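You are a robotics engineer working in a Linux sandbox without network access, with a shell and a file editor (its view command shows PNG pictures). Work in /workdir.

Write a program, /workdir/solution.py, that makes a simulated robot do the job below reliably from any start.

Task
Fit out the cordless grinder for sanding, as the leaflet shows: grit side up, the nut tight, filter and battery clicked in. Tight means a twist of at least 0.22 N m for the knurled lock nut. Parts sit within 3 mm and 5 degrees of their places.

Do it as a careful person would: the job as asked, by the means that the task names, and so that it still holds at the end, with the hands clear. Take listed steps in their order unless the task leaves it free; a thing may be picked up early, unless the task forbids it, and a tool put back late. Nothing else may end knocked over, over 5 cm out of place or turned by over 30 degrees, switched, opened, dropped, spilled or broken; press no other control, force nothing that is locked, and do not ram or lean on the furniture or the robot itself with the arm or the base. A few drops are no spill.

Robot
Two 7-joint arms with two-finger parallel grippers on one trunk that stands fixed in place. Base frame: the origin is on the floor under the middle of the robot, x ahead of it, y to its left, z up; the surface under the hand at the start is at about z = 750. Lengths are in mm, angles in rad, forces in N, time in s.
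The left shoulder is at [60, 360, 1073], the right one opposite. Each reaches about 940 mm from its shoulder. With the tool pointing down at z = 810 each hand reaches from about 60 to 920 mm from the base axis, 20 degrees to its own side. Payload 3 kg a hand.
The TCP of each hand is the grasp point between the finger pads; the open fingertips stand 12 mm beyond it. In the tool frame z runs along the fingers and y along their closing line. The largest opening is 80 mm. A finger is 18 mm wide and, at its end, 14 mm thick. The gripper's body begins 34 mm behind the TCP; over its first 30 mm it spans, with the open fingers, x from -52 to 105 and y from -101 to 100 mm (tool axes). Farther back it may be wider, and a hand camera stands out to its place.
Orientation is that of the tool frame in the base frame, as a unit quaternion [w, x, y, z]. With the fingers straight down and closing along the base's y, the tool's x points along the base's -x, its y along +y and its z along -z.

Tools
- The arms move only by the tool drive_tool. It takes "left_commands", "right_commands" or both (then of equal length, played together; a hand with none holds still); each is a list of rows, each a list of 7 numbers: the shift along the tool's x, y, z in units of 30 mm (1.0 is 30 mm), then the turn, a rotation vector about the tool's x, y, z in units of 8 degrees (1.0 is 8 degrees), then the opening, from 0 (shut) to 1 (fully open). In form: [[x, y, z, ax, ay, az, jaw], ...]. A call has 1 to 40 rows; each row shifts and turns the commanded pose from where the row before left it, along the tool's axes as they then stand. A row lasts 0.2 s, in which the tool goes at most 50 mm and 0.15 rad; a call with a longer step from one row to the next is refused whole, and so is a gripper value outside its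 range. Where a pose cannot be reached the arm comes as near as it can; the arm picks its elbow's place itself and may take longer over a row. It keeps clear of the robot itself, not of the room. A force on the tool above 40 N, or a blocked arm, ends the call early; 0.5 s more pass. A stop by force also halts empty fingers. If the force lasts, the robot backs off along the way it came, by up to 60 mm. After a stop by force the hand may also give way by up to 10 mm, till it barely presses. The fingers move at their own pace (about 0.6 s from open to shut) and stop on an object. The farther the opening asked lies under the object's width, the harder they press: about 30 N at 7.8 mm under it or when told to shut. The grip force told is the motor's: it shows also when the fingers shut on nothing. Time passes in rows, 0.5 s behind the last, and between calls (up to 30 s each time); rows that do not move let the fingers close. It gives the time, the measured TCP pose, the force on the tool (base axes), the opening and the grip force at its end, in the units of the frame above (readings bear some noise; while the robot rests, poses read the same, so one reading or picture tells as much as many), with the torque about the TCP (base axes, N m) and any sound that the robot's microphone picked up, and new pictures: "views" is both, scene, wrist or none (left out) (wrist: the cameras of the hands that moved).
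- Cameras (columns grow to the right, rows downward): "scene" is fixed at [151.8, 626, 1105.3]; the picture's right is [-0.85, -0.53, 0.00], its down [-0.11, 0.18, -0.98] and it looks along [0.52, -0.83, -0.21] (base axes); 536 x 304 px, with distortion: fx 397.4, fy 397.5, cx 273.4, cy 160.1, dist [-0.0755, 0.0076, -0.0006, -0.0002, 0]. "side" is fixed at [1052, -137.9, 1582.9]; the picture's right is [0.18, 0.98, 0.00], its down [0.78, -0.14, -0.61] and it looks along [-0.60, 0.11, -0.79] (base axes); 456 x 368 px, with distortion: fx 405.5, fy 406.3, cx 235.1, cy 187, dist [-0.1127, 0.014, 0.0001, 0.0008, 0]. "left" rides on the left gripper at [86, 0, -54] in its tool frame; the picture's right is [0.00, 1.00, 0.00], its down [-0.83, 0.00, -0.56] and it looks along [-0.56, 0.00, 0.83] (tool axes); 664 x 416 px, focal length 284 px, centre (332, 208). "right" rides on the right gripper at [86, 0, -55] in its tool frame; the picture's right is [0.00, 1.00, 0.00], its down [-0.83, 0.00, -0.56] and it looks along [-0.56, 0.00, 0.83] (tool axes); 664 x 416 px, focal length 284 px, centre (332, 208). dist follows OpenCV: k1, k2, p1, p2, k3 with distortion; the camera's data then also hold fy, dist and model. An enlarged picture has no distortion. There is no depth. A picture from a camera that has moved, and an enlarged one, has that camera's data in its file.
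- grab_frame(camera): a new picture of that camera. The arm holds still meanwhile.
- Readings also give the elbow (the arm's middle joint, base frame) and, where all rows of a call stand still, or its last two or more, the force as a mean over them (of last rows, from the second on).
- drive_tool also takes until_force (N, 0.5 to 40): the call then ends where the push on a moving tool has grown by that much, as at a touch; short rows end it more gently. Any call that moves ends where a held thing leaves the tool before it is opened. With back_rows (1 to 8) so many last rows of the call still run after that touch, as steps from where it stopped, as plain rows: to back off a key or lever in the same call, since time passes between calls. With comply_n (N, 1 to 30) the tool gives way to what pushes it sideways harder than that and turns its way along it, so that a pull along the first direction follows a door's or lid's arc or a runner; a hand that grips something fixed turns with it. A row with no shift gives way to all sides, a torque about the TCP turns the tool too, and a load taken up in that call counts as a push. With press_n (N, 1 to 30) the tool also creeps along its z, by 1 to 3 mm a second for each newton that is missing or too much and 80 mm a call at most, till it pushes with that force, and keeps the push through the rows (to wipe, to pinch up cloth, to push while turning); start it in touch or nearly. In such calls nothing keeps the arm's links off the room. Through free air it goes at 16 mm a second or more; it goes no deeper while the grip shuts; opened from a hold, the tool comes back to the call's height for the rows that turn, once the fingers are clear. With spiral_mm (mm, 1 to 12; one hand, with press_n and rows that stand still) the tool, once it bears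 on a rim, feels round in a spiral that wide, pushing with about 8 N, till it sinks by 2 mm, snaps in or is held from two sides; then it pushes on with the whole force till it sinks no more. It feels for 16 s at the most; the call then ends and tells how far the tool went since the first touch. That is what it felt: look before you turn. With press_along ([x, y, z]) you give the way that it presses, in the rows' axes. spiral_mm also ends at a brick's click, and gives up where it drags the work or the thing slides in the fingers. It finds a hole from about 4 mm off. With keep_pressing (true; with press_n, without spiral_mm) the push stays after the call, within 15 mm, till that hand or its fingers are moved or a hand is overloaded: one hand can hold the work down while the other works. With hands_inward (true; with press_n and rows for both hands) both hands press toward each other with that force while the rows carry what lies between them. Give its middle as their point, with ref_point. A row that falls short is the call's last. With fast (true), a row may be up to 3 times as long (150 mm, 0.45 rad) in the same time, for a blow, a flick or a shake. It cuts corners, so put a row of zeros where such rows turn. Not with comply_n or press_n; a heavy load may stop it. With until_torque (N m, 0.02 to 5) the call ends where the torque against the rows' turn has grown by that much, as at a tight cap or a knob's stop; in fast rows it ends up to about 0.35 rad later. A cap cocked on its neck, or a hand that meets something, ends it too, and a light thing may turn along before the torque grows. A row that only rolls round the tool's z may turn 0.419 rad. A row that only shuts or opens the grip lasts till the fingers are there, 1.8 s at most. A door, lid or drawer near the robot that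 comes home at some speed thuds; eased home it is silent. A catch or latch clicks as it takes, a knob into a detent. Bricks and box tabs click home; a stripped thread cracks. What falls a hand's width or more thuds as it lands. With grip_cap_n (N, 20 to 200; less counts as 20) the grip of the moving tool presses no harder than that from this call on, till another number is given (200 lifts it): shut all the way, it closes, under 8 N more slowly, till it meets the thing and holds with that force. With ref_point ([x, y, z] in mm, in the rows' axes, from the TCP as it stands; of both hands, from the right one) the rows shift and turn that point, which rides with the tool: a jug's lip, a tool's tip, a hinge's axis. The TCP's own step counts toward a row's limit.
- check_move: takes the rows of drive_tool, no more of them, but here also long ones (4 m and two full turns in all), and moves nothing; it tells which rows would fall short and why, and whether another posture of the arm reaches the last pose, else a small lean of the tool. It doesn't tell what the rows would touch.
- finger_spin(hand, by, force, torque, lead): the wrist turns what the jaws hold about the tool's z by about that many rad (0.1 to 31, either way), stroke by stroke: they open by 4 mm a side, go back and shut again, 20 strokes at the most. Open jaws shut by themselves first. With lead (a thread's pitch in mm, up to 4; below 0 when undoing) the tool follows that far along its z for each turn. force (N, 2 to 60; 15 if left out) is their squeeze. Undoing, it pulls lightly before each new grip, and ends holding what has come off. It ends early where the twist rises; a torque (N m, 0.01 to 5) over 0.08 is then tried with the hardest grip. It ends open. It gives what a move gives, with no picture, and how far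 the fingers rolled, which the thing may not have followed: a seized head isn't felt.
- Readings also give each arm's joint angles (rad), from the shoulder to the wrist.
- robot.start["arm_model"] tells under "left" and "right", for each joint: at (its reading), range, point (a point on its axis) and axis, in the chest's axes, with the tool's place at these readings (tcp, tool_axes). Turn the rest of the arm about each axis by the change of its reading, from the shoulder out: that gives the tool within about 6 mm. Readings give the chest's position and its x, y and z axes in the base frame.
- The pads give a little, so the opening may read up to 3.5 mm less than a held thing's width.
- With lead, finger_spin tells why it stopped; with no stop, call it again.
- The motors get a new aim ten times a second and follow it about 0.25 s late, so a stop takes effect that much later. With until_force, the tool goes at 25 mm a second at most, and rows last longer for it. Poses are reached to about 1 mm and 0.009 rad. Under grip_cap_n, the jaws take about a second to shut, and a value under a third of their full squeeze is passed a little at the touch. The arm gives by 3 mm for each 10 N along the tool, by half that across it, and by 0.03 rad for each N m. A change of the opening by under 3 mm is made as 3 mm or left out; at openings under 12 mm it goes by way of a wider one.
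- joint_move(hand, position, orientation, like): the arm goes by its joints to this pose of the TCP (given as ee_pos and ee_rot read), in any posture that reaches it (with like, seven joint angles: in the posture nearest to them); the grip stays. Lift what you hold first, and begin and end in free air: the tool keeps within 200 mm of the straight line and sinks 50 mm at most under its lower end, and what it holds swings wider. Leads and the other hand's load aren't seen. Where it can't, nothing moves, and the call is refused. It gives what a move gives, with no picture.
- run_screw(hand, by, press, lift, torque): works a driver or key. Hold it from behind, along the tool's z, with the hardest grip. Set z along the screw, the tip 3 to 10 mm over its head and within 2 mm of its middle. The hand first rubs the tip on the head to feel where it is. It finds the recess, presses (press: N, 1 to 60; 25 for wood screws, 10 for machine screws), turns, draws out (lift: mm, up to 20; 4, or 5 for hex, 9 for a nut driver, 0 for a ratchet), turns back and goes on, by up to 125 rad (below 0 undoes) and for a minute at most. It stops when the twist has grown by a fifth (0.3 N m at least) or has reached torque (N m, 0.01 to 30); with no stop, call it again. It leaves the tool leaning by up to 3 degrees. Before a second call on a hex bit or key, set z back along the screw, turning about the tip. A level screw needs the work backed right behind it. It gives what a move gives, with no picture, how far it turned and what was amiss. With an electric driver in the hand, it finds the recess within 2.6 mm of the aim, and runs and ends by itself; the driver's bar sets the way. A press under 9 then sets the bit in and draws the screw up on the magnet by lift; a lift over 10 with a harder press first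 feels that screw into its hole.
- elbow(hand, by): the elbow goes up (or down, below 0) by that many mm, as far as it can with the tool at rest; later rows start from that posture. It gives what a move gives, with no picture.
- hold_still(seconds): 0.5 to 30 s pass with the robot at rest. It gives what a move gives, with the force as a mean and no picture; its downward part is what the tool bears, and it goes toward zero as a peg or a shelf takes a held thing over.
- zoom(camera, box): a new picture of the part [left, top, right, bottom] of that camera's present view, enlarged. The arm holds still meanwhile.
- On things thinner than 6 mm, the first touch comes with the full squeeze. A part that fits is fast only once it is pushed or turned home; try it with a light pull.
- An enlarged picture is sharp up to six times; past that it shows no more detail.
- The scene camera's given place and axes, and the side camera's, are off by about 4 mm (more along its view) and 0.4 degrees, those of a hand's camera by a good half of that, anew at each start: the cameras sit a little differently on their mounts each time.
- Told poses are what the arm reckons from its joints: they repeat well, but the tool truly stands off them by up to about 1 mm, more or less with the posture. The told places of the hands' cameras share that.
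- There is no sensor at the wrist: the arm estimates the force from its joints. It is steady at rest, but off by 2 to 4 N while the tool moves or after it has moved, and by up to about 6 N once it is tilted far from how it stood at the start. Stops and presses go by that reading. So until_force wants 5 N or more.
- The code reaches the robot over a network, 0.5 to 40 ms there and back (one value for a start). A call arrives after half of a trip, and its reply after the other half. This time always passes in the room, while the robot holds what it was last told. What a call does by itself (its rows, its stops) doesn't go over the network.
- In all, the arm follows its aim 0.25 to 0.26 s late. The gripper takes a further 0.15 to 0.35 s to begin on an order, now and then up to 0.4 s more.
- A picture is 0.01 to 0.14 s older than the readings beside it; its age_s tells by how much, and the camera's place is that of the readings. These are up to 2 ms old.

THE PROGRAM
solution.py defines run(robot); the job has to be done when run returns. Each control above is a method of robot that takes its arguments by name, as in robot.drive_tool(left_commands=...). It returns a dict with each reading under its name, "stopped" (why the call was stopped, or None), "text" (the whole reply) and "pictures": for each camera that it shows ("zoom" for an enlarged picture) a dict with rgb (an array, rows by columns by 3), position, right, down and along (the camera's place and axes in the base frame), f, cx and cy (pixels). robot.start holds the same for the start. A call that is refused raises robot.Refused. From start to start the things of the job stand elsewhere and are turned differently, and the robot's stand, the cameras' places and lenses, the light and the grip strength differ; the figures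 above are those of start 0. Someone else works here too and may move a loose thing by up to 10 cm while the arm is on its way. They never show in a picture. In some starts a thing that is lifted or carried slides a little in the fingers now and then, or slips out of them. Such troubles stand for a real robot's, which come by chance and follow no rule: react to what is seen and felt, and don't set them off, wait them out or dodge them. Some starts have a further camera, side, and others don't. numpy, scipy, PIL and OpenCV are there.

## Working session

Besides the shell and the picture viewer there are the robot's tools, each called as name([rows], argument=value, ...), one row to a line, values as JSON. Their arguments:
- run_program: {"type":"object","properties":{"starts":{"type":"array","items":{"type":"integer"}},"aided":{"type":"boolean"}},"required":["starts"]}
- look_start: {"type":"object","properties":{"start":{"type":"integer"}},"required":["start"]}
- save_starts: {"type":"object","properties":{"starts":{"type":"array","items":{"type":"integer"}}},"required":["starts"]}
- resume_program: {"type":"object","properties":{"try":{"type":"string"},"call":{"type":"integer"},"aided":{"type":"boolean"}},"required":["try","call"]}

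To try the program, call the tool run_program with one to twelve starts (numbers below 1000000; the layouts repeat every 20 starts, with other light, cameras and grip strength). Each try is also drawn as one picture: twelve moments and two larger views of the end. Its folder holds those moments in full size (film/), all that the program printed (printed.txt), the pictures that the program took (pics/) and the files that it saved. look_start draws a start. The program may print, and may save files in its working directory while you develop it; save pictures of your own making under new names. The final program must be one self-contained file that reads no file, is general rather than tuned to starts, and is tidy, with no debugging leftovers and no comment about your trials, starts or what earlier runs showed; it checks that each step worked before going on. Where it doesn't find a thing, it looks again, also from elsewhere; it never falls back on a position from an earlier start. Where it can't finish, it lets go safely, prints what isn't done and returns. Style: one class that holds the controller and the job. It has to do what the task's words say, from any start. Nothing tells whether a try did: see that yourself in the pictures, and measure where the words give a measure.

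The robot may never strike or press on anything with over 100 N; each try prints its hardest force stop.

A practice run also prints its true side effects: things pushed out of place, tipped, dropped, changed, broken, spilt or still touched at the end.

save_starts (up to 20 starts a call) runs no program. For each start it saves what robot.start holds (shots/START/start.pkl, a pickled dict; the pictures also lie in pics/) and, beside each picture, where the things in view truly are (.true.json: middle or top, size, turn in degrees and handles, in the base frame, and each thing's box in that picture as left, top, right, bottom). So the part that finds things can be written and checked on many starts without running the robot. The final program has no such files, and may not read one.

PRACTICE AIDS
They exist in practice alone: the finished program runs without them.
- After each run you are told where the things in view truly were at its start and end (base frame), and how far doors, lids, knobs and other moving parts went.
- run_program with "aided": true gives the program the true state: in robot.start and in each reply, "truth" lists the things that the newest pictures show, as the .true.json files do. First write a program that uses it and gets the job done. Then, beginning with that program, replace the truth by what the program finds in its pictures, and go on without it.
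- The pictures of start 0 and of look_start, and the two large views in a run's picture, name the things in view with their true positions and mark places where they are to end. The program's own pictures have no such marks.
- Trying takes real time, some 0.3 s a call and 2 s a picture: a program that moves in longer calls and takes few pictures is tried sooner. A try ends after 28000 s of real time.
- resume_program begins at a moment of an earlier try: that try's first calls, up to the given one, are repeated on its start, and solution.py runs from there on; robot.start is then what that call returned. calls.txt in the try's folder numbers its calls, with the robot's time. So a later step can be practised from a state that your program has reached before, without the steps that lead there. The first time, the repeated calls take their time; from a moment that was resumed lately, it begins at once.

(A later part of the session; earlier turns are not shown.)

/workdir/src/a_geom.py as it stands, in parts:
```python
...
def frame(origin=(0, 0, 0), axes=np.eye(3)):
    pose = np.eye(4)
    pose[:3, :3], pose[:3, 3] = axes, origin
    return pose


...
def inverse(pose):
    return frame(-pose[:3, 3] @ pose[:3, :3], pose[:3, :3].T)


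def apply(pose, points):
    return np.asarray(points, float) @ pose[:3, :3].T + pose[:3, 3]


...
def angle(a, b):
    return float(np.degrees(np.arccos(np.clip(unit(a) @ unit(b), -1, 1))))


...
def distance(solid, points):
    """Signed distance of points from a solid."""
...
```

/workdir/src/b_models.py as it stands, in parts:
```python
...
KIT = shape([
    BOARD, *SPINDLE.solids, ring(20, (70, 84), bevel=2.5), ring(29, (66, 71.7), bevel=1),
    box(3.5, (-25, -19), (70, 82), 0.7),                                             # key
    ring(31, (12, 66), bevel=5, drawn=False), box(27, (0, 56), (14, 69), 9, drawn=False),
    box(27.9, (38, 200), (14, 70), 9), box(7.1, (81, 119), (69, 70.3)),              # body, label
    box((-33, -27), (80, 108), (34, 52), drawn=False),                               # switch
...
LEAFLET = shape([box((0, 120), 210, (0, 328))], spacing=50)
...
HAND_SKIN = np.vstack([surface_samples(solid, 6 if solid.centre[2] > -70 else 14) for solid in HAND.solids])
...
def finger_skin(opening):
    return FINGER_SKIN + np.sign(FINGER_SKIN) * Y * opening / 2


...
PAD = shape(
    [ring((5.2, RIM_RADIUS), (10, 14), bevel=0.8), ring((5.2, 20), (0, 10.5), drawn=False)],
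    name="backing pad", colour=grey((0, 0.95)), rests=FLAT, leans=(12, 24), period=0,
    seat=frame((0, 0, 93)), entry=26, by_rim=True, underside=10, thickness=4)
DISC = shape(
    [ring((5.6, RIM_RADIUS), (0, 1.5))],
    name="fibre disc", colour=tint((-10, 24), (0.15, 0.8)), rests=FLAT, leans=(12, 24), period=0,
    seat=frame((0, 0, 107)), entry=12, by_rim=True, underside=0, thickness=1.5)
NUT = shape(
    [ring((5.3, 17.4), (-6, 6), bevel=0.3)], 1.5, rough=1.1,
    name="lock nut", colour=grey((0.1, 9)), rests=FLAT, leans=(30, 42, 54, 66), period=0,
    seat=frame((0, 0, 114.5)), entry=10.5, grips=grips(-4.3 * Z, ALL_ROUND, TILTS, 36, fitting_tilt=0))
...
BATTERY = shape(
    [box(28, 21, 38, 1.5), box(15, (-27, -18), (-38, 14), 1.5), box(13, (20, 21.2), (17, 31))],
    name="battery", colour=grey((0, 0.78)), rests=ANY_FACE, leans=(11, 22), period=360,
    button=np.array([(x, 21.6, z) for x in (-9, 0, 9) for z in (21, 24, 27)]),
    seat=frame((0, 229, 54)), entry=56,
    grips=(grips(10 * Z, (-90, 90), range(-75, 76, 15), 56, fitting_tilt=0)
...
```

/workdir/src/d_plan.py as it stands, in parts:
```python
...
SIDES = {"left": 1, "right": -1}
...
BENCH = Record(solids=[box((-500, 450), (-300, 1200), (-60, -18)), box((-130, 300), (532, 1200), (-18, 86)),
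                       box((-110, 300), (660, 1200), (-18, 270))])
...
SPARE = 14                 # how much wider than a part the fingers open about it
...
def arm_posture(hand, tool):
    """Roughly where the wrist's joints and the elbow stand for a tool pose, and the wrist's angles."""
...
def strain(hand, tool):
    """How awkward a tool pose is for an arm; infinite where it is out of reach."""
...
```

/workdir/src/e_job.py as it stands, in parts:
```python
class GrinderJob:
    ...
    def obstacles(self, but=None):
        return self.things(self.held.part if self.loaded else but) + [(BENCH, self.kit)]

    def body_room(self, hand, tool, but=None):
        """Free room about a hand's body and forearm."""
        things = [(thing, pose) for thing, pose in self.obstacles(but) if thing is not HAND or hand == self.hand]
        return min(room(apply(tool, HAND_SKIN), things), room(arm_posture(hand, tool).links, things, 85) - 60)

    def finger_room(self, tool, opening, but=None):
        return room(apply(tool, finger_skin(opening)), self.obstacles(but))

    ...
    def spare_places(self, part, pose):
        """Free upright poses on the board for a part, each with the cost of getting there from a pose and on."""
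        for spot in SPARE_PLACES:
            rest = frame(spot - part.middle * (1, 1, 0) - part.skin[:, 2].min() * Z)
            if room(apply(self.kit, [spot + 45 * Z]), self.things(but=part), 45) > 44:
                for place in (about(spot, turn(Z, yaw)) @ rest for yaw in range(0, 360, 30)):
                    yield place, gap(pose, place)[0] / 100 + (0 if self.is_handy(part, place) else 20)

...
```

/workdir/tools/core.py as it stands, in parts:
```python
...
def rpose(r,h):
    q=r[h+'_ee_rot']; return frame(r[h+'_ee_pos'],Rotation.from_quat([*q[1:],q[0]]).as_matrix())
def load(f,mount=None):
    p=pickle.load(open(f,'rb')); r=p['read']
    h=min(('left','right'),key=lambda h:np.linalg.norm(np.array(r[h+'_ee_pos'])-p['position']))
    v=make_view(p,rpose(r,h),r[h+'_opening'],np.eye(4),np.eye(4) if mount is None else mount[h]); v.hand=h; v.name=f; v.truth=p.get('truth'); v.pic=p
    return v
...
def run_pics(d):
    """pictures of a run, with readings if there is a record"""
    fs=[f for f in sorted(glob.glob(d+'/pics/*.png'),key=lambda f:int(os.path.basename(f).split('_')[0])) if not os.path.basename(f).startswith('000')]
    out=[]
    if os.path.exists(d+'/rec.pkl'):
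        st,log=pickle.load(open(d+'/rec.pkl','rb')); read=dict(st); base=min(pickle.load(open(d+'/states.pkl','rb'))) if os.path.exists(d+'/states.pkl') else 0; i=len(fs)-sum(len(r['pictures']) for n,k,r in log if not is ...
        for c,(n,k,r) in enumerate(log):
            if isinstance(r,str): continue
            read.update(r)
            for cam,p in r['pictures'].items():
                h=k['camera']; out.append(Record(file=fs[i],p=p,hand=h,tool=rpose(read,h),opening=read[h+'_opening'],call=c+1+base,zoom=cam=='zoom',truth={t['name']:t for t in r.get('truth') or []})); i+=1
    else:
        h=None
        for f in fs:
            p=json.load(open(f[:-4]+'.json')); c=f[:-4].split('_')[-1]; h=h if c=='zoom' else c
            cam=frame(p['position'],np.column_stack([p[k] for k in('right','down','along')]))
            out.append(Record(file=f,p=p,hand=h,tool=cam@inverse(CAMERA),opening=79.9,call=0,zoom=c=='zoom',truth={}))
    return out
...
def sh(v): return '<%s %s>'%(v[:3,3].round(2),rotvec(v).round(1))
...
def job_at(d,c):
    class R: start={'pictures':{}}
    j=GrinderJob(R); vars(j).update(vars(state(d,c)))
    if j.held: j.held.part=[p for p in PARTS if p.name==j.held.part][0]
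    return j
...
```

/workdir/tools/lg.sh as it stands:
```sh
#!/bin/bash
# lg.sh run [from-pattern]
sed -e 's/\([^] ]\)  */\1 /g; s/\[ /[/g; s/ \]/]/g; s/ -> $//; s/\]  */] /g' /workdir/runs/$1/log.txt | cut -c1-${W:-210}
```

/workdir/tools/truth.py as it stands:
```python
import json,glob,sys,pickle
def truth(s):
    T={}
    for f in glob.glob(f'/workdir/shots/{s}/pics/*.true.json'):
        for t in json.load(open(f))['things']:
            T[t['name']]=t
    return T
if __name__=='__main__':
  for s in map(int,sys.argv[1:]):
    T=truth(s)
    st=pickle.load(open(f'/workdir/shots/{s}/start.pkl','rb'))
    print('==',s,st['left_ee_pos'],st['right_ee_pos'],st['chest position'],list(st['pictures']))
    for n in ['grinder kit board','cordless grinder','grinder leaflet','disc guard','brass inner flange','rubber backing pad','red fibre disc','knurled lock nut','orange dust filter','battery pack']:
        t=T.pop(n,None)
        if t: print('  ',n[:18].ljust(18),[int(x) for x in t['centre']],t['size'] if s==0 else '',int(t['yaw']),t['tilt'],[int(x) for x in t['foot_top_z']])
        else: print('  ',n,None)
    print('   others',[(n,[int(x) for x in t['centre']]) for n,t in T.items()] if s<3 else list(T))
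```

run_program(starts=[1,3,4,5,6,7,9,10], aided=true)

```text
start 1: the program ran to its end; ended at 696 s after 399 calls; force stops 0; side effects: none; picture: runs/031_start1/film.png
truly, at the start (base frame, mm): disc guard middle [688.0, 264.0, 770.0], turned 152.0 degrees; brass inner flange middle [449.0, -310.0, 754.0], turned 130.0 degrees; rubber backing pad middle [715.0, 0.0, 803.0], turned -90.0 degrees; red fibre disc middle [715.0, -135.0, 805.0], turned -90.0 degrees; knurled lock nut middle [692.0, -223.0, 774.0], turned 76.0 degrees; orange dust filter middle [710.0, -285.0, 793.0], turned -90.0 degrees; battery pack middle [572.0, 237.0, 787.0], turned 90.0 degrees; glue spreader middle [575.0, 555.0, 1021.0], turned -65.0 degrees; cordless grinder middle [604.0, -71.0, 833.0], turned -90.0 degrees; used sanding disc middle [535.0, 405.0, 851.0], turned -90.0 degrees; grinder pad middle [535.0, 405.0, 844.0], turned to 0.0 degrees (shut 0.0, open 360.0); grinder kit board middle [720.0, -85.0, 785.0], turned -90.0 degrees; cut-off glue bottle middle [575.0, 555.0, 885.0], turned -90.0 degrees; angle grinder middle [656.0, 405.0, 786.0], turned 180.0 degrees; flat file middle [605.0, 325.0, 752.0], turned 3.0 degrees; grinder switch middle [633.0, 439.0, 780.0], slid to 0.0 (shut 0.0, open 11.0)
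truly, at the end (base frame, mm): disc guard middle [605.0, -163.0, 857.0], turned -89.0 degrees; brass inner flange middle [605.0, -181.0, 856.0], turned 74.0 degrees; rubber backing pad middle [605.0, -182.0, 868.0], turned 57.0 degrees; red fibre disc middle [605.0, -181.0, 876.0], turned 89.0 degrees; knurled lock nut middle [605.0, -182.0, 882.0], turned 35.0 degrees; orange dust filter middle [605.0, -32.0, 831.0], turned -90.0 degrees; battery pack middle [573.0, 239.0, 786.0], turned 90.0 degrees; glue spreader middle [575.0, 555.0, 1021.0], turned -65.0 degrees; used sanding disc middle [535.0, 405.0, 851.0], turned -90.0 degrees; grinder pad middle [535.0, 405.0, 844.0], turned to 0.0 degrees (shut 0.0, open 360.0); cut-off glue bottle middle [575.0, 555.0, 885.0], turned -90.0 degrees; laminate chip middle [475.0, 485.0, 751.0], turned -65.0 degrees; angle grinder middle [656.0, 405.0, 786.0], turned 180.0 degrees; grinder switch middle [633.0, 439.0, 780.0], slid to 0.0 (shut 0.0, open 11.0); laminate chip middle [390.0, -365.0, 751.0], turned -30.0 degrees
truly, parts that move: grinder pad turns from 0 (shut) to 360 (open) degrees: 0 at the start, 0 to 0 on the way, 0 at the end; grinder switch slides from 0 (shut) to 11 (open) mm: 0 at the start, 0 to 0 on the way, 0 at the end; spindle lock button slides from 0 (shut) to 4 (open) mm: -0 at the start, -0 to -0 on the way, -0 at the end
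Fitting the fibre disc: it does not sit rightly.
Fitting the fibre disc: the fibre disc is no longer where it was.
Fitting the battery: there is no room to grip the battery.
Fitting the battery: there is no room to grip the battery.
Fitting the battery: there is no room to grip the battery.
Fitting the battery: there is no room to grip the battery.
Fitting the battery: there is no room to grip the battery.
Stopped: the battery could not be fitted. Not fitted: battery

start 3: the program ran to its end; ended at 646 s after 351 calls; force stops 0; side effects: none; picture: runs/031_start3/film.png
truly, at the start (base frame, mm): disc guard middle [726.0, 375.0, 785.0], turned -165.0 degrees; brass inner flange middle [555.0, 207.0, 772.0], turned 3.0 degrees; rubber backing pad middle [765.0, 200.0, 803.0], turned -90.0 degrees; red fibre disc middle [765.0, 65.0, 805.0], turned -90.0 degrees; knurled lock nut middle [688.0, -88.0, 774.0], turned -112.0 degrees; orange dust filter middle [760.0, -85.0, 792.0], turned -90.0 degrees; battery pack middle [615.0, 347.0, 806.0], turned -90.0 degrees; used sanding disc middle [585.0, 605.0, 851.0], turned -90.0 degrees; glue spreader middle [625.0, 755.0, 1021.0], turned -65.0 degrees; grinder pad middle [585.0, 605.0, 844.0], turned to 0.0 degrees (shut 0.0, open 360.0); cordless grinder middle [654.0, 129.0, 833.0], turned -90.0 degrees; laminate chip middle [440.0, -165.0, 751.0], turned -30.0 degrees; cut-off glue bottle middle [625.0, 755.0, 885.0], turned -90.0 degrees; angle grinder middle [706.0, 605.0, 786.0], turned 180.0 degrees; flat file middle [655.0, 525.0, 752.0], turned 3.0 degrees; grinder kit board middle [770.0, 115.0, 785.0], turned -90.0 degrees
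truly, at the end (base frame, mm): disc guard middle [655.0, 36.0, 857.0], turned -90.0 degrees; brass inner flange middle [655.0, 18.0, 856.0], turned 129.0 degrees; rubber backing pad middle [655.0, 17.0, 868.0], turned -83.0 degrees; red fibre disc middle [655.0, 18.0, 876.0], turned -13.0 degrees; knurled lock nut middle [655.0, 18.0, 882.0], turned -119.0 degrees; orange dust filter middle [656.0, 168.0, 831.0], turned -90.0 degrees; battery pack middle [656.0, 243.0, 822.0], turned -90.0 degrees; used sanding disc middle [585.0, 605.0, 851.0], turned -90.0 degrees; grinder pad middle [585.0, 605.0, 844.0], turned to 0.0 degrees (shut 0.0, open 360.0); glue spreader middle [625.0, 755.0, 1021.0], turned -65.0 degrees
truly, parts that move: grinder pad turns from 0 (shut) to 360 (open) degrees: 0 at the start, 0 to 0 on the way, 0 at the end

start 4: the program ran to its end; ended at 452 s after 244 calls; force stops 0; side effects: none; picture: runs/031_start4/film.png
truly, at the start (base frame, mm): disc guard middle [710.0, 147.0, 785.0], turned -90.0 degrees; brass inner flange middle [539.0, -24.0, 772.0], turned 80.0 degrees; rubber backing pad middle [715.0, 0.0, 803.0], turned -90.0 degrees; red fibre disc middle [715.0, -135.0, 805.0], turned -90.0 degrees; knurled lock nut middle [676.0, -211.0, 774.0], turned 2.0 degrees; orange dust filter middle [710.0, -285.0, 793.0], turned -90.0 degrees; battery pack middle [595.0, 251.0, 774.0], turned 80.0 degrees; used sanding disc middle [535.0, 405.0, 851.0], turned -90.0 degrees; grinder pad middle [535.0, 405.0, 844.0], turned to 0.0 degrees (shut 0.0, open 360.0); flat file middle [605.0, 325.0, 752.0], turned 3.0 degrees; cordless grinder middle [604.0, -71.0, 833.0], turned -90.0 degrees; angle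 grinder middle [656.0, 405.0, 786.0], turned 180.0 degrees; glue spreader middle [575.0, 555.0, 1021.0], turned -65.0 degrees; cut-off glue bottle middle [575.0, 555.0, 885.0], turned -90.0 degrees; grinder kit board middle [720.0, -85.0, 785.0], turned -90.0 degrees; grinder leaflet middle [866.0, -85.0, 901.0], turned -90.0 degrees
truly, at the end (base frame, mm): disc guard middle [605.0, -161.0, 857.0], turned -90.0 degrees; brass inner flange middle [606.0, -179.0, 856.0], turned 51.0 degrees; rubber backing pad middle [606.0, -180.0, 868.0], turned 3.0 degrees; red fibre disc middle [604.0, -180.0, 876.0], turned 11.0 degrees; knurled lock nut middle [676.0, -211.0, 774.0], turned 2.0 degrees; orange dust filter middle [710.0, -285.0, 793.0], turned -90.0 degrees; battery pack middle [595.0, 251.0, 774.0], turned 80.0 degrees; glue spreader middle [575.0, 555.0, 1021.0], turned -65.0 degrees; used sanding disc middle [535.0, 405.0, 851.0], turned -90.0 degrees; grinder pad middle [535.0, 405.0, 844.0], turned to 0.0 degrees (shut 0.0, open 360.0); cut-off glue bottle middle [575.0, 555.0, 885.0], turned -90.0 degrees; angle grinder middle [656.0, 405.0, 786.0], turned 180.0 degrees; laminate chip middle [390.0, -365.0, 751.0], turned -30.0 degrees
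truly, parts that move: grinder pad turns from 0 (shut) to 360 (open) degrees: 0 at the start, 0 to 0 on the way, 0 at the end
Fitting the lock nut: there is no room to grip the lock nut.
Fitting the lock nut: there is no room to grip the lock nut.
Fitting the lock nut: there is no room to grip the lock nut.
Fitting the lock nut: there is no room to grip the lock nut.
Fitting the lock nut: there is no room to grip the lock nut.
Stopped: the lock nut could not be fitted. Not fitted: lock nut, filter, battery

start 5: the program ran to its end; ended at 88 s after 59 calls; force stops 0; side effects: none; picture: runs/031_start5/film.png
truly, at the start (base frame, mm): disc guard middle [686.0, 362.0, 768.0], turned 64.0 degrees; brass inner flange middle [499.0, -138.0, 754.0], turned 157.0 degrees; rubber backing pad middle [765.0, 100.0, 803.0], turned -90.0 degrees; red fibre disc middle [765.0, -35.0, 805.0], turned -90.0 degrees; knurled lock nut middle [682.0, -175.0, 774.0], turned -51.0 degrees; orange dust filter middle [760.0, -185.0, 793.0], turned -90.0 degrees; battery pack middle [615.0, 247.0, 806.0], turned -90.0 degrees; used sanding disc middle [585.0, 505.0, 851.0], turned -90.0 degrees; grinder pad middle [585.0, 505.0, 844.0], turned to 0.0 degrees (shut 0.0, open 360.0); glue spreader middle [625.0, 655.0, 1021.0], turned -65.0 degrees; cordless grinder middle [654.0, 29.0, 833.0], turned -90.0 degrees; flat file middle [655.0, 425.0, 752.0], turned 3.0 degrees; angle grinder middle [706.0, 505.0, 786.0], turned 180.0 degrees; cut-off glue bottle middle [625.0, 655.0, 885.0], turned -90.0 degrees; grinder switch middle [683.0, 539.0, 780.0], slid to 0.0 (shut 0.0, open 11.0); grinder kit board middle [770.0, 15.0, 785.0], turned -90.0 degrees
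truly, at the end (base frame, mm): disc guard middle [654.0, -62.0, 857.0], turned -85.0 degrees; brass inner flange middle [499.0, -138.0, 754.0], turned 157.0 degrees; rubber backing pad middle [765.0, 100.0, 803.0], turned -90.0 degrees; red fibre disc middle [765.0, -35.0, 805.0], turned -90.0 degrees; knurled lock nut middle [682.0, -175.0, 774.0], turned -51.0 degrees; orange dust filter middle [760.0, -185.0, 793.0], turned -90.0 degrees; battery pack middle [615.0, 247.0, 806.0], turned -90.0 degrees; cordless grinder middle [654.0, 30.0, 833.0], turned -90.0 degrees; grinder kit board middle [770.0, 15.0, 785.0], turned -90.0 degrees; grinder leaflet middle [916.0, 15.0, 901.0], turned -90.0 degrees; laminate chip middle [770.0, -300.0, 751.0], turned 50.0 degrees; laminate chip middle [440.0, -265.0, 751.0], turned -30.0 degrees
truly, parts that move: grinder pad turns from 0 (shut) to 360 (open) degrees: 0 at the start, 0 to 0 on the way, 0 at the end; grinder switch slides from 0 (shut) to 11 (open) mm: 0 at the start, 0 to 0 on the way, 0 at the end
Stopped: no free way for the left hand. Not fitted: flange, backing pad, fibre disc, lock nut, filter, battery
The left hand is not parked: no free way for the left hand.

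start 6: the program ran to its end; ended at 440 s after 243 calls; force stops 0; side effects: none; picture: runs/031_start6/film.png
truly, at the start (base frame, mm): disc guard middle [692.0, 247.0, 771.0], turned -5.0 degrees; brass inner flange middle [537.0, 38.0, 772.0], turned -94.0 degrees; rubber backing pad middle [715.0, 0.0, 803.0], turned -90.0 degrees; red fibre disc middle [715.0, -135.0, 805.0], turned -90.0 degrees; knurled lock nut middle [676.0, -225.0, 774.0], turned 58.0 degrees; orange dust filter middle [710.0, -285.0, 793.0], turned -90.0 degrees; battery pack middle [600.0, 277.0, 778.0], turned 93.0 degrees; glue spreader middle [575.0, 555.0, 1021.0], turned -65.0 degrees; used sanding disc middle [535.0, 405.0, 851.0], turned -90.0 degrees; grinder pad middle [535.0, 405.0, 844.0], turned to 0.0 degrees (shut 0.0, open 360.0); angle grinder middle [656.0, 405.0, 786.0], turned 180.0 degrees; cut-off glue bottle middle [575.0, 555.0, 885.0], turned -90.0 degrees; grinder switch middle [633.0, 439.0, 780.0], slid to 0.0 (shut 0.0, open 11.0); flat file middle [605.0, 325.0, 752.0], turned 3.0 degrees; cordless grinder middle [604.0, -71.0, 833.0], turned -90.0 degrees; laminate chip middle [475.0, 485.0, 751.0], turned -65.0 degrees
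truly, at the end (base frame, mm): disc guard middle [606.0, -162.0, 857.0], turned -91.0 degrees; brass inner flange middle [606.0, -180.0, 856.0], turned -97.0 degrees; rubber backing pad middle [606.0, -181.0, 868.0], turned 0.0 degrees; red fibre disc middle [605.0, -181.0, 876.0], turned 11.0 degrees; knurled lock nut middle [676.0, -226.0, 774.0], turned 58.0 degrees; orange dust filter middle [710.0, -286.0, 793.0], turned -90.0 degrees; battery pack middle [600.0, 277.0, 778.0], turned 93.0 degrees; glue spreader middle [575.0, 555.0, 1021.0], turned -65.0 degrees; used sanding disc middle [535.0, 405.0, 851.0], turned -90.0 degrees; grinder pad middle [535.0, 405.0, 844.0], turned to 0.0 degrees (shut 0.0, open 360.0); cut-off glue bottle middle [575.0, 555.0, 885.0], turned -90.0 degrees; laminate chip middle [475.0, 485.0, 751.0], turned -65.0 degrees; angle grinder middle [656.0, 405.0, 786.0], turned 180.0 degrees; laminate chip middle [390.0, -365.0, 751.0], turned -30.0 degrees; grinder switch middle [633.0, 439.0, 780.0], slid to 0.0 (shut 0.0, open 11.0); laminate chip middle [490.0, 575.0, 751.0], turned 30.0 degrees
truly, parts that move: grinder pad turns from 0 (shut) to 360 (open) degrees: 0 at the start, 0 to 0 on the way, 0 at the end; grinder switch slides from 0 (shut) to 11 (open) mm: 0 at the start, 0 to 0 on the way, 0 at the end
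Fitting the lock nut: there is no room to grip the lock nut.
Fitting the lock nut: there is no room to grip the lock nut.
Fitting the lock nut: there is no room to grip the lock nut.
Fitting the lock nut: there is no room to grip the lock nut.
Fitting the lock nut: there is no room to grip the lock nut.
Stopped: the lock nut could not be fitted. Not fitted: lock nut, filter, battery

start 7: the program ran to its end; ended at 390 s after 223 calls; force stops 0; side effects: none; picture: runs/031_start7/film.png
truly, at the start (base frame, mm): disc guard middle [710.0, 147.0, 785.0], turned -90.0 degrees; brass inner flange middle [443.0, -348.0, 754.0], turned 110.0 degrees; rubber backing pad middle [715.0, 0.0, 803.0], turned -90.0 degrees; red fibre disc middle [715.0, -135.0, 805.0], turned -90.0 degrees; knurled lock nut middle [718.0, -228.0, 774.0], turned -110.0 degrees; orange dust filter middle [710.0, -285.0, 792.0], turned -90.0 degrees; battery pack middle [594.0, 197.0, 792.0], turned 107.0 degrees; cordless grinder middle [604.0, -71.0, 833.0], turned -90.0 degrees; used sanding disc middle [535.0, 405.0, 851.0], turned -90.0 degrees; grinder pad middle [535.0, 405.0, 844.0], turned to 0.0 degrees (shut 0.0, open 360.0); grinder leaflet middle [866.0, -85.0, 901.0], turned -90.0 degrees; grinder kit board middle [720.0, -85.0, 785.0], turned -90.0 degrees; laminate chip middle [720.0, -400.0, 751.0], turned 50.0 degrees; glue spreader middle [575.0, 555.0, 1021.0], turned -65.0 degrees; flat file middle [605.0, 325.0, 752.0], turned 3.0 degrees; angle grinder middle [656.0, 405.0, 786.0], turned 180.0 degrees
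truly, at the end (base frame, mm): disc guard middle [605.0, -162.0, 857.0], turned -90.0 degrees; brass inner flange middle [606.0, -180.0, 856.0], turned 110.0 degrees; rubber backing pad middle [605.0, -181.0, 868.0], turned 1.0 degrees; red fibre disc middle [604.0, -180.0, 876.0], turned 10.0 degrees; knurled lock nut middle [718.0, -229.0, 774.0], turned -110.0 degrees; orange dust filter middle [710.0, -286.0, 793.0], turned -90.0 degrees; battery pack middle [594.0, 197.0, 792.0], turned 108.0 degrees; glue spreader middle [575.0, 555.0, 1021.0], turned -65.0 degrees; used sanding disc middle [535.0, 405.0, 851.0], turned -90.0 degrees; cut-off glue bottle middle [575.0, 555.0, 885.0], turned -90.0 degrees; angle grinder middle [656.0, 405.0, 786.0], turned 180.0 degrees; laminate chip middle [390.0, -365.0, 751.0], turned -30.0 degrees
truly, parts that move: grinder pad turns from 0 (shut) to 360 (open) degrees: 0 at the start, 0 to 0 on the way, 0 at the end
Fitting the lock nut: there is no room to grip the lock nut.
Fitting the lock nut: there is no room to grip the lock nut.
Fitting the lock nut: there is no room to grip the lock nut.
Fitting the lock nut: there is no room to grip the lock nut.
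Fitting the lock nut: there is no room to grip the lock nut.
Stopped: the lock nut could not be fitted. Not fitted: lock nut, filter, battery

start 9: the program ran to its end; ended at 393 s after 229 calls; force stops 0; side effects: none; picture: runs/031_start9/film.png
truly, at the start (base frame, mm): disc guard middle [663.0, 296.0, 785.0], turned -180.0 degrees; brass inner flange middle [443.0, -10.0, 754.0], turned 172.0 degrees; rubber backing pad middle [715.0, 100.0, 803.0], turned -90.0 degrees; red fibre disc middle [715.0, -35.0, 805.0], turned -90.0 degrees; knurled lock nut middle [636.0, -158.0, 774.0], turned 147.0 degrees; orange dust filter middle [710.0, -185.0, 792.0], turned -90.0 degrees; battery pack middle [565.0, 269.0, 792.0], turned -141.0 degrees; used sanding disc middle [535.0, 505.0, 851.0], turned -90.0 degrees; grinder pad middle [535.0, 505.0, 844.0], turned to 0.0 degrees (shut 0.0, open 360.0); cordless grinder middle [604.0, 29.0, 833.0], turned -90.0 degrees; glue spreader middle [575.0, 655.0, 1021.0], turned -65.0 degrees; laminate chip middle [390.0, -265.0, 751.0], turned -30.0 degrees; flat file middle [605.0, 425.0, 752.0], turned 3.0 degrees; angle grinder middle [656.0, 505.0, 786.0], turned 180.0 degrees
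truly, at the end (base frame, mm): disc guard middle [605.0, -61.0, 857.0], turned -90.0 degrees; brass inner flange middle [606.0, -79.0, 856.0], turned 176.0 degrees; rubber backing pad middle [606.0, -80.0, 868.0], turned 2.0 degrees; red fibre disc middle [604.0, -79.0, 876.0], turned 42.0 degrees; knurled lock nut middle [636.0, -158.0, 774.0], turned 147.0 degrees; orange dust filter middle [710.0, -185.0, 793.0], turned -90.0 degrees; battery pack middle [565.0, 269.0, 792.0], turned -141.0 degrees; glue spreader middle [575.0, 655.0, 1021.0], turned -65.0 degrees; used sanding disc middle [535.0, 505.0, 851.0], turned -90.0 degrees; grinder pad middle [535.0, 505.0, 844.0], turned to 0.0 degrees (shut 0.0, open 360.0); cut-off glue bottle middle [575.0, 655.0, 885.0], turned -90.0 degrees
truly, parts that move: grinder pad turns from 0 (shut) to 360 (open) degrees: 0 at the start, 0 to 0 on the way, 0 at the end
Fitting the lock nut: there is no room to grip the lock nut.
Fitting the lock nut: there is no room to grip the lock nut.
Fitting the lock nut: there is no room to grip the lock nut.
Fitting the lock nut: there is no room to grip the lock nut.
Fitting the lock nut: there is no room to grip the lock nut.
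Stopped: the lock nut could not be fitted. Not fitted: lock nut, filter, battery

start 10: the program ran to its end; ended at 600 s after 373 calls; force stops 0; side effects: none; picture: runs/031_start10/film.png
truly, at the start (base frame, mm): disc guard middle [760.0, 197.0, 785.0], turned -90.0 degrees; brass inner flange middle [507.0, -97.0, 754.0], turned 177.0 degrees; rubber backing pad middle [765.0, 50.0, 803.0], turned -90.0 degrees; red fibre disc middle [765.0, -85.0, 805.0], turned -90.0 degrees; knurled lock nut middle [620.0, -227.0, 774.0], turned -78.0 degrees; orange dust filter middle [760.0, -235.0, 793.0], turned -90.0 degrees; battery pack middle [634.0, 281.0, 788.0], turned 90.0 degrees; cordless grinder middle [654.0, -21.0, 833.0], turned -90.0 degrees; used sanding disc middle [585.0, 455.0, 851.0], turned -90.0 degrees; grinder pad middle [585.0, 455.0, 844.0], turned to 0.0 degrees (shut 0.0, open 360.0); laminate chip middle [440.0, -315.0, 751.0], turned -30.0 degrees; flat file middle [655.0, 375.0, 752.0], turned 3.0 degrees; glue spreader middle [625.0, 605.0, 1021.0], turned -65.0 degrees; angle grinder middle [706.0, 455.0, 786.0], turned -180.0 degrees; grinder kit board middle [770.0, -35.0, 785.0], turned -90.0 degrees
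truly, at the end (base frame, mm): disc guard middle [655.0, -112.0, 857.0], turned -90.0 degrees; brass inner flange middle [655.0, -130.0, 856.0], turned 175.0 degrees; rubber backing pad middle [656.0, -131.0, 868.0], turned -11.0 degrees; red fibre disc middle [655.0, -130.0, 876.0], turned 6.0 degrees; knurled lock nut middle [655.0, -130.0, 882.0], turned -62.0 degrees; orange dust filter middle [655.0, 20.0, 831.0], turned -90.0 degrees; battery pack middle [633.0, 283.0, 787.0], turned 90.0 degrees; glue spreader middle [625.0, 605.0, 1021.0], turned -65.0 degrees; used sanding disc middle [585.0, 455.0, 851.0], turned -90.0 degrees; grinder pad middle [585.0, 455.0, 844.0], turned to 0.0 degrees (shut 0.0, open 360.0); cut-off glue bottle middle [625.0, 605.0, 885.0], turned -90.0 degrees
truly, parts that move: grinder pad turns from 0 (shut) to 360 (open) degrees: 0 at the start, 0 to 0 on the way, 0 at the end
Fitting the lock nut: the lock nut slipped out of the fingers.
Fitting the battery: there is no room to grip the battery.
Fitting the battery: there is no room to grip the battery.
Fitting the battery: there is no room to grip the battery.
Fitting the battery: there is no room to grip the battery.
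Fitting the battery: there is no room to grip the battery.
Stopped: the battery could not be fitted. Not fitted: battery
```

```bash
cd /workdir; for s in 1 3 4 5 6 7 9 10; do tail -1 runs/031_start$s/log.txt; done; W=230 tools/lg.sh 031_start5 | tail -22; cat > /tmp/a.py <<'E'
exec(open('/workdir/tools/core.py').read())
for s in (4,6,7,9,1,10):
    d=f'runs/031_start{s}'; S=pickle.load(open(d+'/states.pkl','rb')); j=job_at(d,max(S))
    print(s,{k:sh(v) for k,v in j.places.items() if k not in j.fitted})
E
python3 /tmp/a.py
```

```text
[399] real 1607 s, in calls 1368
[351] real 1536 s, in calls 1367
[244] real 777 s, in calls 405
[59] real 212 s, in calls 79
[243] real 761 s, in calls 406
[223] real 694 s, in calls 369
[229] real 703 s, in calls 385
[373] real 1089 s, in calls 884
[42] * left {'until_force': 15} [-11. 431.8 28.5] F [3.1 -0.4 -0.6] o 2.0 
[42] sight_held -> in hand <[5.5 54.9 26.2] [-169.1 61.3 0.]> at <[37.9 464.1 11.7] [0.1 -18.1 153.2]> m0.82
[43] lower guard <[0. 0. 72.] [0. 0. 0.]> 2 -> (23s)
[43] travel <[685.4 -32.5 896.8] [169.2 -61.3 -0.1]> -> 4 calls j [0.2 0.9 0.5 1.3 -0.4 1.1 -3.1] e [332. 263. 1225.] (13s)
[47] sight_held -> in hand <[5.4 55.6 26.2] [168.7 -62.5 -0.5]> at <[0.2 -0.8 101.8] [-0.2 -0.3 0.9]> m0.85
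[48] sight_kit view -> moved [0.7 -1.82 -1.13] kit <[655.1 -80.5 767.8] [-0.2 0.1 0.4]> s0.88 n734
[49] line_up <[0. 0. 72.] [0. 0. 0.]> 16
[50] sight_held -> in hand <[5.3 55.2 26.8] [168.7 -62.7 -0.5]> at <[-0.3 0.1 88.] [0. 0.2 -0.1]> m0.83
[51] sight_kit view -> moved [0.18 0.13 -0.37] kit <[655.3 -80.3 767.5] [-0.2 0.2 0.4]> s0.89 n683
[54] * left {'until_force': 7} [32. 45.1 98.7] F [0.7 -0.4 0.9] o 2.0 
[54] sight_held -> in hand <[5.4 55.3 26.4] [168.4 -63. -0.4]> at <[-0.2 -0.2 72.3] [-0.2 0.2 0.2]> m0.84
[56] * left {'until_force': 7} [32. 46.1 98.7] F [1. -5.2 1.2] o 2.0 
[56] release
[56] back_off
[57] * left [32. 46.1 98.6] F [0.2 -0.2 1.9] o 16.0 
[58] inspect guard -> <[-0.2 0.9 72.3] [-0.5 0.3 1.7]>
[59] is_fitted guard -> True
[59] keep_guard_level !! no free way for the left hand
[59] look_at [0. 0. 72.] 250 !! no free way for the left hand
[59] travel <[400. 390. 1150.] [0. 180. 0.]> !! no free way for the left hand
[59] travel <[400. 390. 1150.] [0. 180. 0.]> !! no free way for the left hand
[59] real 212 s, in calls 79
4 {'battery': '<[ -8.91 432.31  -1.78] [-69.3  67.3 -70.8]>', 'filter': '<[ 105.12 -105.39   -0.2 ] [  -0.2   -0.1 -179.9]>', 'lock nut': '<[ 70.73 -30.95   6.13] [ 0.2  0.2 -0.2]>'}
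6 {'battery': '<[ -5.22 455.34  10.27] [-125.9   -3.7 -127. ]>', 'filter': '<[ 105.32 -105.2     0.03] [0.1 0.1 0.1]>', 'lock nut': '<[ 71.14 -44.92   6.25] [ 0.1 -0.1 -0.5]>'}
7 {'battery': '<[-10.19 377.84  20.36] [-85.1 -26.4  24.1]>', 'filter': '<[ 105.06 -105.54    0.36] [   0.2    0.1 -179.8]>', 'lock nut': '<[113.   -48.38   6.2 ] [ 0.1 -0.  -0.2]>'}
9 {'battery': '<[-40.62 349.93  20.43] [-86.7  29.3 -29.2]>', 'filter': '<[ 104.76 -105.7    -0.23] [  -0.3   -0.4 -179.8]>', 'lock nut': '<[ 30.09 -79.1    6.48] [-0.1  0.5 -1.5]>'}
1 {'battery': '<[-32.09 417.32  15.23] [-104.9   21.2  -25.5]>'}
10 {'battery': '<[-21.27 409.99  16.1 ] [-113.4   -1.6    2. ]>'}
```

```bash
cd /workdir && cat > /tmp/a.py <<'E'
exec(open('/workdir/tools/core.py').read())
def who(j,pts,but=None):
    r=[]
    for th,p in j.obstacles(but):
        for i,s in enumerate(th.solids):
            r.append((round(distance(s,apply(inverse(p),pts)).min(),1),getattr(th,'name','kit' if th is KIT else 'leaf' if th is LEAFLET else 'bench' if th is BENCH else 'hand')+str(i)))
    return '%s:%s'%min(r)
for s,part in ((4,NUT),(6,NUT),(7,NUT),(9,NUT),(1,BATTERY),(10,BATTERY)):
    d=f'runs/031_start{s}'; S=pickle.load(open(d+'/states.pkl','rb')); j=job_at(d,max(S))
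    pose=j.places[part.name]; res=[]
    for h in SIDES:
        for g in part.grips:
            t=j.kit@pose@g.pose
            if strain(h,t)<np.inf and angle(t[:3,2],-Z)<80:
                fr=min(min(j.body_room(h,t@frame(-b*Z)),2*j.finger_room(frame(6*Z)@t@frame(-b*Z),g.width+SPARE,part)) for b in (0,22,45))
                res.append((fr,h,g,t))
    res.sort(key=lambda r:-r[0]); print(s,part.name,sh(pose),len(list(j.spare_places(part,pose))))
    for fr,h,g,t in res[:4]: print('  %.1f'%fr,h,'w',g.width,'z',t[:3,2],'y',t[:3,1],'strain %.1f'%strain(h,t),[who(j,apply(t@frame(-b*Z),HAND_SKIN)) for b in (0,22,45)],who(j,apply(frame(6*Z)@t,finger_skin(g.width+SPARE)),part),who(j,arm_posture(h,t).links))
E
python3 /tmp/a.py
```

```text
4 lock nut <[ 70.73 -30.95   6.13] [ 0.2  0.2 -0.2]> 144
  -1.0 right w 36 z [-0.25  0.07 -0.96] y [-0.26 -0.97 -0.  ] strain 0.8 ['-1.0:backing pad0', '-0.2:backing pad0', '7.1:fibre disc0'] 1.4:filter0 127.3:fibre disc0
  -1.1 right w 36 z [-0.36  0.36 -0.86] y [-0.71 -0.7  -0.  ] strain 0.7 ['-1.1:filter2', '0.2:filter0', '16.3:leaf0'] 8.0:kit0 125.9:leaf0
  -1.1 right w 36 z [-0.23  0.13 -0.96] y [-0.5  -0.86 -0.  ] strain 0.7 ['-1.1:backing pad0', '-0.3:backing pad0', '6.8:fibre disc0'] 8.0:kit0 125.7:fibre disc0
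  -1.3 right w 36 z [-0.19  0.19 -0.96] y [-0.71 -0.7  -0.  ] strain 0.7 ['-1.3:backing pad0', '-1.1:backing pad0', '6.1:fibre disc0'] 8.1:kit0 123.1:fibre disc0
6 lock nut <[ 71.14 -44.92   6.25] [ 0.1 -0.1 -0.5]> 144
  3.2 right w 36 z [-0.22  0.13 -0.97] y [-0.5  -0.86 -0.  ] strain 0.7 ['3.5:backing pad0', '3.2:backing pad0', '12.2:fibre disc0'] 7.7:filter2 128.5:kit1
  2.8 right w 36 z [-0.13  0.49 -0.87] y [-0.97 -0.25 -0.  ] strain 0.6 ['2.8:filter0', '9.9:filter3', '27.8:filter3'] 7.9:kit21 125.7:hand1
  0.8 right w 36 z [-0.06  0.25 -0.97] y [-0.97 -0.25 -0.  ] strain 0.5 ['0.8:backing pad0', '1.1:backing pad0', '10.2:fibre disc0'] 5.5:kit21 121.4:fibre disc0
  0.1 right w 36 z [-0.18  0.19 -0.97] y [-0.71 -0.7  -0.  ] strain 0.7 ['0.1:filter0', '1.7:backing pad0', '10.7:fibre disc0'] 8.1:kit0 127.9:kit1
7 lock nut <[113.   -48.38   6.2 ] [ 0.1 -0.  -0.2]> 120
  -0.5 right w 36 z [-0.22 -0.13 -0.97] y [-0.5   0.87  0.  ] strain 0.1 ['7.0:leaf0', '14.2:guard2', '20.0:guard2'] -0.3:filter0 125.4:leaf0
  -0.6 right w 36 z [-0.  0. -1.] y [-0.71 -0.7  -0.  ] strain 0.6 ['0.4:leaf0', '13.0:leaf0', '18.9:backing pad0'] -0.3:filter0 102.8:kit1
  -0.8 right w 36 z [ 0.18 -0.18 -0.97] y [-0.71 -0.7  -0.  ] strain 0.5 ['3.8:fibre disc0', '-0.8:guard2', '-0.5:guard2'] 0.3:filter0 79.2:kit1
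  -0.8 right w 36 z [-0.  0. -1.] y [0.71 0.7  0.  ] strain 0.3 ['-0.7:guard2', '-0.8:backing pad0', '-0.5:fibre disc0'] -0.3:filter0 102.8:kit1
9 lock nut <[ 30.09 -79.1    6.48] [-0.1  0.5 -1.5]> 108
  4.0 right w 36 z [ 0.36  0.6  -0.71] y [ 0.85 -0.52 -0.01] strain 0.3 ['9.0:filter0', '26.7:fibre disc0', '45.1:kit0'] 2.0:kit21 145.7:fibre disc0
  3.6 right w 36 z [-0.13  0.23 -0.97] y [-0.88 -0.48  0.01] strain 0.6 ['3.8:backing pad0', '3.6:backing pad0', '11.7:fibre disc0'] 8.2:kit0 134.9:fibre disc0
  1.5 right w 36 z [-0.35  0.36 -0.86] y [-0.72 -0.69  0.01] strain 0.7 ['1.5:filter0', '13.6:filter3', '27.9:filter3'] 8.2:kit0 150.4:fibre disc0
  1.5 right w 36 z [-0.25  0.44 -0.86] y [-0.88 -0.48  0.01] strain 0.6 ['1.5:filter0', '7.9:filter3', '27.8:filter3'] 3.7:filter0 150.8:fibre disc0
1 battery <[-32.09 417.32  15.23] [-104.9   21.2  -25.5]> 144
  -12.7 left w 56 z [-0.15 -0.5  -0.85] y [-0.88  0.46 -0.12] strain 0.2 ['-12.7:bench1', '-11.2:bench1', '-11.7:bench1'] 22.1:bench0 94.9:bench2
  -32.1 left w 56 z [-0.26 -0.67 -0.69] y [-0.88  0.46 -0.12] strain 0.1 ['-32.1:bench1', '-28.1:bench1', '-28.7:bench1'] 18.5:bench0 58.6:bench2
  -35.8 left w 56 z [-0.15 -0.5  -0.85] y [ 0.88 -0.46  0.12] strain 0.7 ['-26.3:bench1', '-35.8:bench1', '-35.6:bench1'] 22.1:bench0 94.9:bench2
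  -51.9 left w 56 z [-0.26 -0.67 -0.69] y [ 0.88 -0.46  0.12] strain 0.8 ['-32.1:bench1', '-36.8:bench1', '-51.9:bench1'] 18.5:bench0 58.6:bench2
10 battery <[-21.27 409.99  16.1 ] [-113.4   -1.6    2. ]> 144
  -12.7 left w 56 z [ 0.01 -0.62 -0.78] y [-1.   -0.03  0.01] strain 0.3 ['-4.8:bench1', '-8.2:bench1', '-12.7:bench1'] 24.9:bench0 76.0:bench2
  -50.7 left w 56 z [ 0.01 -0.62 -0.78] y [ 1.    0.03 -0.01] strain 0.6 ['-33.0:bench1', '-46.6:bench1', '-50.7:bench1'] 24.9:bench0 76.0:bench2
  -64.6 left w 56 z [ 0.02 -0.8  -0.6 ] y [ 1.    0.03 -0.01] strain 0.7 ['-29.7:bench1', '-40.5:bench1', '-49.9:bench1'] 21.6:bench0 31.5:bench2
  -64.6 left w 56 z [ 0.02 -0.8  -0.6 ] y [-1.   -0.03  0.01] strain 0.2 ['-29.8:bench1', '-33.0:bench1', '-36.6:bench1'] 21.6:bench0 31.5:bench2
```

```bash
cd /workdir && cat > tools/carry.py <<'E'
exec(open('/workdir/tools/core.py').read())
for r in sys.argv[1:]:
    d='runs/'+r; S=pickle.load(open(d+'/states.pkl','rb')); last=None; out=''
    st,log=pickle.load(open(d+'/rec.pkl','rb'))
    for c in sorted(S):
        s=Record(**pickle.loads(zlib.decompress(S[c])))
        if s.held and s.held.part in(PAD.name,DISC.name):
            t=inverse(s.kit)@rpose(s.reading,s.held.hand); p=t@s.held.pose
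            if last is None or np.linalg.norm(p[:3,3]-last)>25:
                if last is None: out+='\n %s %s %s:'%(r[-7:],s.held.part[-4:],s.held.hand)
                out+=' %s t%d h%d'%(p[:3,3].round().astype(int).tolist(),angle(p[:3,2],Z),np.degrees(np.arctan2(t[1,2],t[0,2]))); last=p[:3,3]
        else: last=None
    print(out.replace(', ',','),end='')
E
python3 tools/carry.py 031_start{1,3,4,9,10}
```

```text
 _start1  pad left: [115,172,71] t29 h-65 [114,170,185] t27 h-65 [-40,-5,191] t28 h22 [-59,-28,205] t0 h25 [-59,-27,134] t0 h25 [0,0,134] t0 h25 [1,0,94] t0 h25
 _start1 disc left: [111,38,73] t55 h-75 [111,38,173] t56 h-75 [-59,-27,203] t10 h25 [-58,-28,135] t9 h24 [-58,-26,165] t9 h24 [0,-1,165] t10 h24 [1,0,135] t9 h24
 _start3  pad left: [113,172,69] t30 h-64 [115,170,183] t27 h-64 [-40,-5,189] t33 h21 [-58,-27,204] t0 h25 [-60,-28,134] t0 h25 [-61,-28,164] t0 h25 [0,0,163] t0 h25 [0,0,134] t0 h25 [0,1,96] t0 h25
 _start3 disc left: [109,38,76] t60 h-94 [109,39,220] t60 h-94 [-59,-26,254] t9 h24 [-59,-28,134] t9 h25 [-60,-25,164] t10 h25 [0,-1,164] t9 h24 [1,0,135] t9 h24
 _start4  pad left: [114,174,68] t31 h-64 [108,175,186] t28 h-64 [-39,-5,194] t28 h21 [-59,-28,204] t0 h25 [-59,-27,134] t0 h25 [0,-1,134] t0 h25 [1,0,93] t0 h25
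 _start4 disc left: [111,40,73] t56 h-74 [112,39,171] t56 h-74 [-58,-27,204] t10 h24 [-59,-27,134] t10 h24 [-60,-26,164] t10 h24 [0,-1,164] t10 h24 [1,1,134] t10 h25
 _start9  pad left: [114,172,71] t28 h-64 [117,169,233] t26 h-64 [-39,-3,239] t32 h21 [-58,-27,255] t0 h25 [-59,-28,133] t0 h25 [-63,-28,164] t0 h25 [0,0,165] t0 h25 [0,0,134] t0 h25 [0,0,95] t0 h25
 _start9 disc left: [108,40,73] t56 h-104 [108,40,222] t56 h-104 [-53,-24,250] t15 h23 [-59,-28,134] t9 h24 [-60,-27,164] t10 h24 [0,-1,164] t9 h25 [0,0,134] t9 h25
 start10  pad left: [114,174,68] t31 h-54 [107,175,186] t28 h-54 [-35,2,194] t39 h18 [-60,-26,206] t0 h24 [-59,-28,133] t0 h24 [-60,-28,164] t0 h24 [1,0,164] t0 h24 [-1,0,135] t0 h24 [1,0,94] t0 h24
 start10 disc left: [111,42,70] t57 h-74 [111,42,172] t57 h-74 [-59,-27,205] t10 h25 [-59,-27,134] t9 h25 [-59,-27,164] t10 h25 [0,-1,164] t9 h24 [1,1,134] t9 h25
```

```bash
cd /workdir && W=230 tools/lg.sh 031_start1 | awk '/lay_on fibre/{p=1} p' | grep -vE "sight_kit|travel|CHECK" | head -48
```

```text
[144] lay_on fibre disc -> (117s)
[144] plan_rim fibre disc -> {left <[706.2 -99.8 829.2] [144.8 18.9 5.9]> <[0. 0. 107.] [0. 0. 25.]>} (5s)
[144] take_by_rim fibre disc {left <[706.2 -99.8 829.2] [144.8 18.9 5.9]> <[0. 0. 107.] [0. 0. 25.]>} -> (55s)
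[146] * left [-69.5 -32.5 177.4] F [-1.2 -2.1 -1.] o 80.1 
[149] sight fibre disc <[110.9 43.5 36.3] [-0.4 0. -1.2]> -> <[110.3 44.9 36.3] [0. -0.1 -1.2]> m0.93 n188
[151] * left [97.2 93.6 85.6] F [0. 2.2 3.1] o 43.1 
[153] * left {'until_force': 9} [102.4 77.1 42.8] F [0.3 0.3 3.3] o 43.1 
[154] * left [101.6 77.1 43.4] F [0.7 -0.3 3.4] o 37.0 
[155] * left [101. 79.1 47.3] F [-0.5 0.5 2.5] o 30.0 
[156] * left [100.8 84.2 53.] F [-0.7 1.9 3.3] o 22.4 
[157] * left [99.6 85.5 56.2] F [-2. 8.1 1.4] o 18.2 
[158] * left [99.9 85.1 60.2] F [-3.9 13.1 -0.4] o 16.5 
[159] * left [100.4 78.5 67.4] F [0. -1.3 11.3] o 5.6 
[160] * left [104.4 64.7 84.4] F [1.9 -3.1 4.8] o 0.8 
[162] sight_held -> in hand <[-0.1 -0.8 49.1] [-69.3 -69.2 -69.4]> at <[111.1 37.8 73.3] [36.3 47.7 -68.8]> m0.99
[167] watch_spindle -> (8s)
[172] sight_spindle view -> moved [0.18 0.18 0.] kit <[605.1 -182. 767.3] [-0.2 -0.1 -0.1]> s0.90 n70
[177] sight_spindle view [1.50,1.50,1.50] -> moved [0.2 1.07 -0.11] kit <[605.3 -180.9 767.2] [-0.2 -0.1 -0.1]> s0.64 n86
[177] sight_held -> in hand <[-1.6 -1.3 48.8] [-69.1 -69.2 -69.4]> at <[1. -2.4 134.2] [-2.3 10. 24.8]> m0.81
[179] settle <[0.3 0.1 115.7] [-2.2 9.8 24.9]> 6.33 -> 5 calls, at <[0.3 -0. 122.5] [-2. 9.5 24.7]> (6s)
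[184] sight_held -> in hand <[-1.6 -0.8 48.9] [-69.2 -69.1 -69.4]> at <[0.5 0.1 123.] [-2.1 9.4 24.8]> m0.86
[186] settle <[0.3 0.1 115.7] [-2.2 9.8 24.9]> 6.33 -> 1 calls, at <[0.2 0.3 121.4] [-2.2 9.5 24.9]>
[188] * left {'until_force': 7} [-43.6 -18. 125.7] F [-2.4 -0.4 1.2] o 0.6 
[188] sight_held -> in hand <[-1.8 -0.9 48.9] [-69.3 -69. -69.1]> at <[0.7 0.5 116.3] [-2.3 10. 25.1]> m0.91
[191] * left {'until_force': 7} [-43.8 -18.1 124.8] F [-1.9 -0.3 1.5] o 0.6 
[191] sight_held -> in hand <[-1.8 -0.9 49.2] [-69.4 -69.2 -68.7]> at <[0.8 0.5 115.3] [-2. 9.8 25.2]> m0.91
[194] * left [-44.2 -18.4 124.9] F [-1.1 -1.7 1.7] o 5.0 
[195] inspect fibre disc -> <[-0.9 -2. 110.9] [-2.1 -1.1 -0.]>
[196] is_fitted fibre disc -> False
[196] recover
[196] back_off
[198] survey [fibre disc] [0.96 1.12 301.42] -> (10s)
[198] look_at [0.96 1.12 0.] -> view (7s)
[203] take_stock view [fibre disc]
[203] sight fibre disc <[-0.9 -2. 110.9] [-2.1 -1.1 -0.]> -> <[-1.7 0.2 110.8] [0.7 -0.6 2.4]> m0.73 n175
[204] sight filter <[105.1 -105.4 0.4] [-0. 0.1 0.2]> -> <[105.2 -105.4 -0.1] [-0.1 -0.2 0.]> m0.82 n239
[205] is_fitted fibre disc -> False
[205] lay_on fibre disc !! the fibre disc is no longer where it was
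[205] plan_rim fibre disc -> {right <[584.8 -219.7 902.8] [33.4 150.7 70.]> <[0. 0. 107.] [0. 0. 105.]>}
[205] take_by_rim fibre disc {right <[584.8 -219.7 902.8] [33.4 150.7 70.]> <[0. 0. 107.] [0. 0. 105.]>} !! the fibre disc is no longer where it was
[208] sight fibre disc <[-1.7 0.2 110.8] [0.7 -0.6 2.4]> -> <[-3.3 -3. 110.8] [-0. -1.1 2.2]> m0.60 n189
[209] recover
[209] back_off
[211] survey [fibre disc] [-34.26 -71.76 144.55] -> (5s)
[211] look_at [-34.26 -71.76 0.] -> view
[214] take_stock view [fibre disc]
[214] sight fibre disc <[-1.7 0.2 110.8] [0.7 -0.6 2.4]> -> <[-1.2 -0.4 109.] [0.1 -0.2 1.8]> m0.92 n168
[215] sight filter <[105.2 -105.4 -0.1] [-0.1 -0.2 0.]> -> <[104.9 -106.1 0.5] [-0.6 0.1 0.]> m0.96 n271
```

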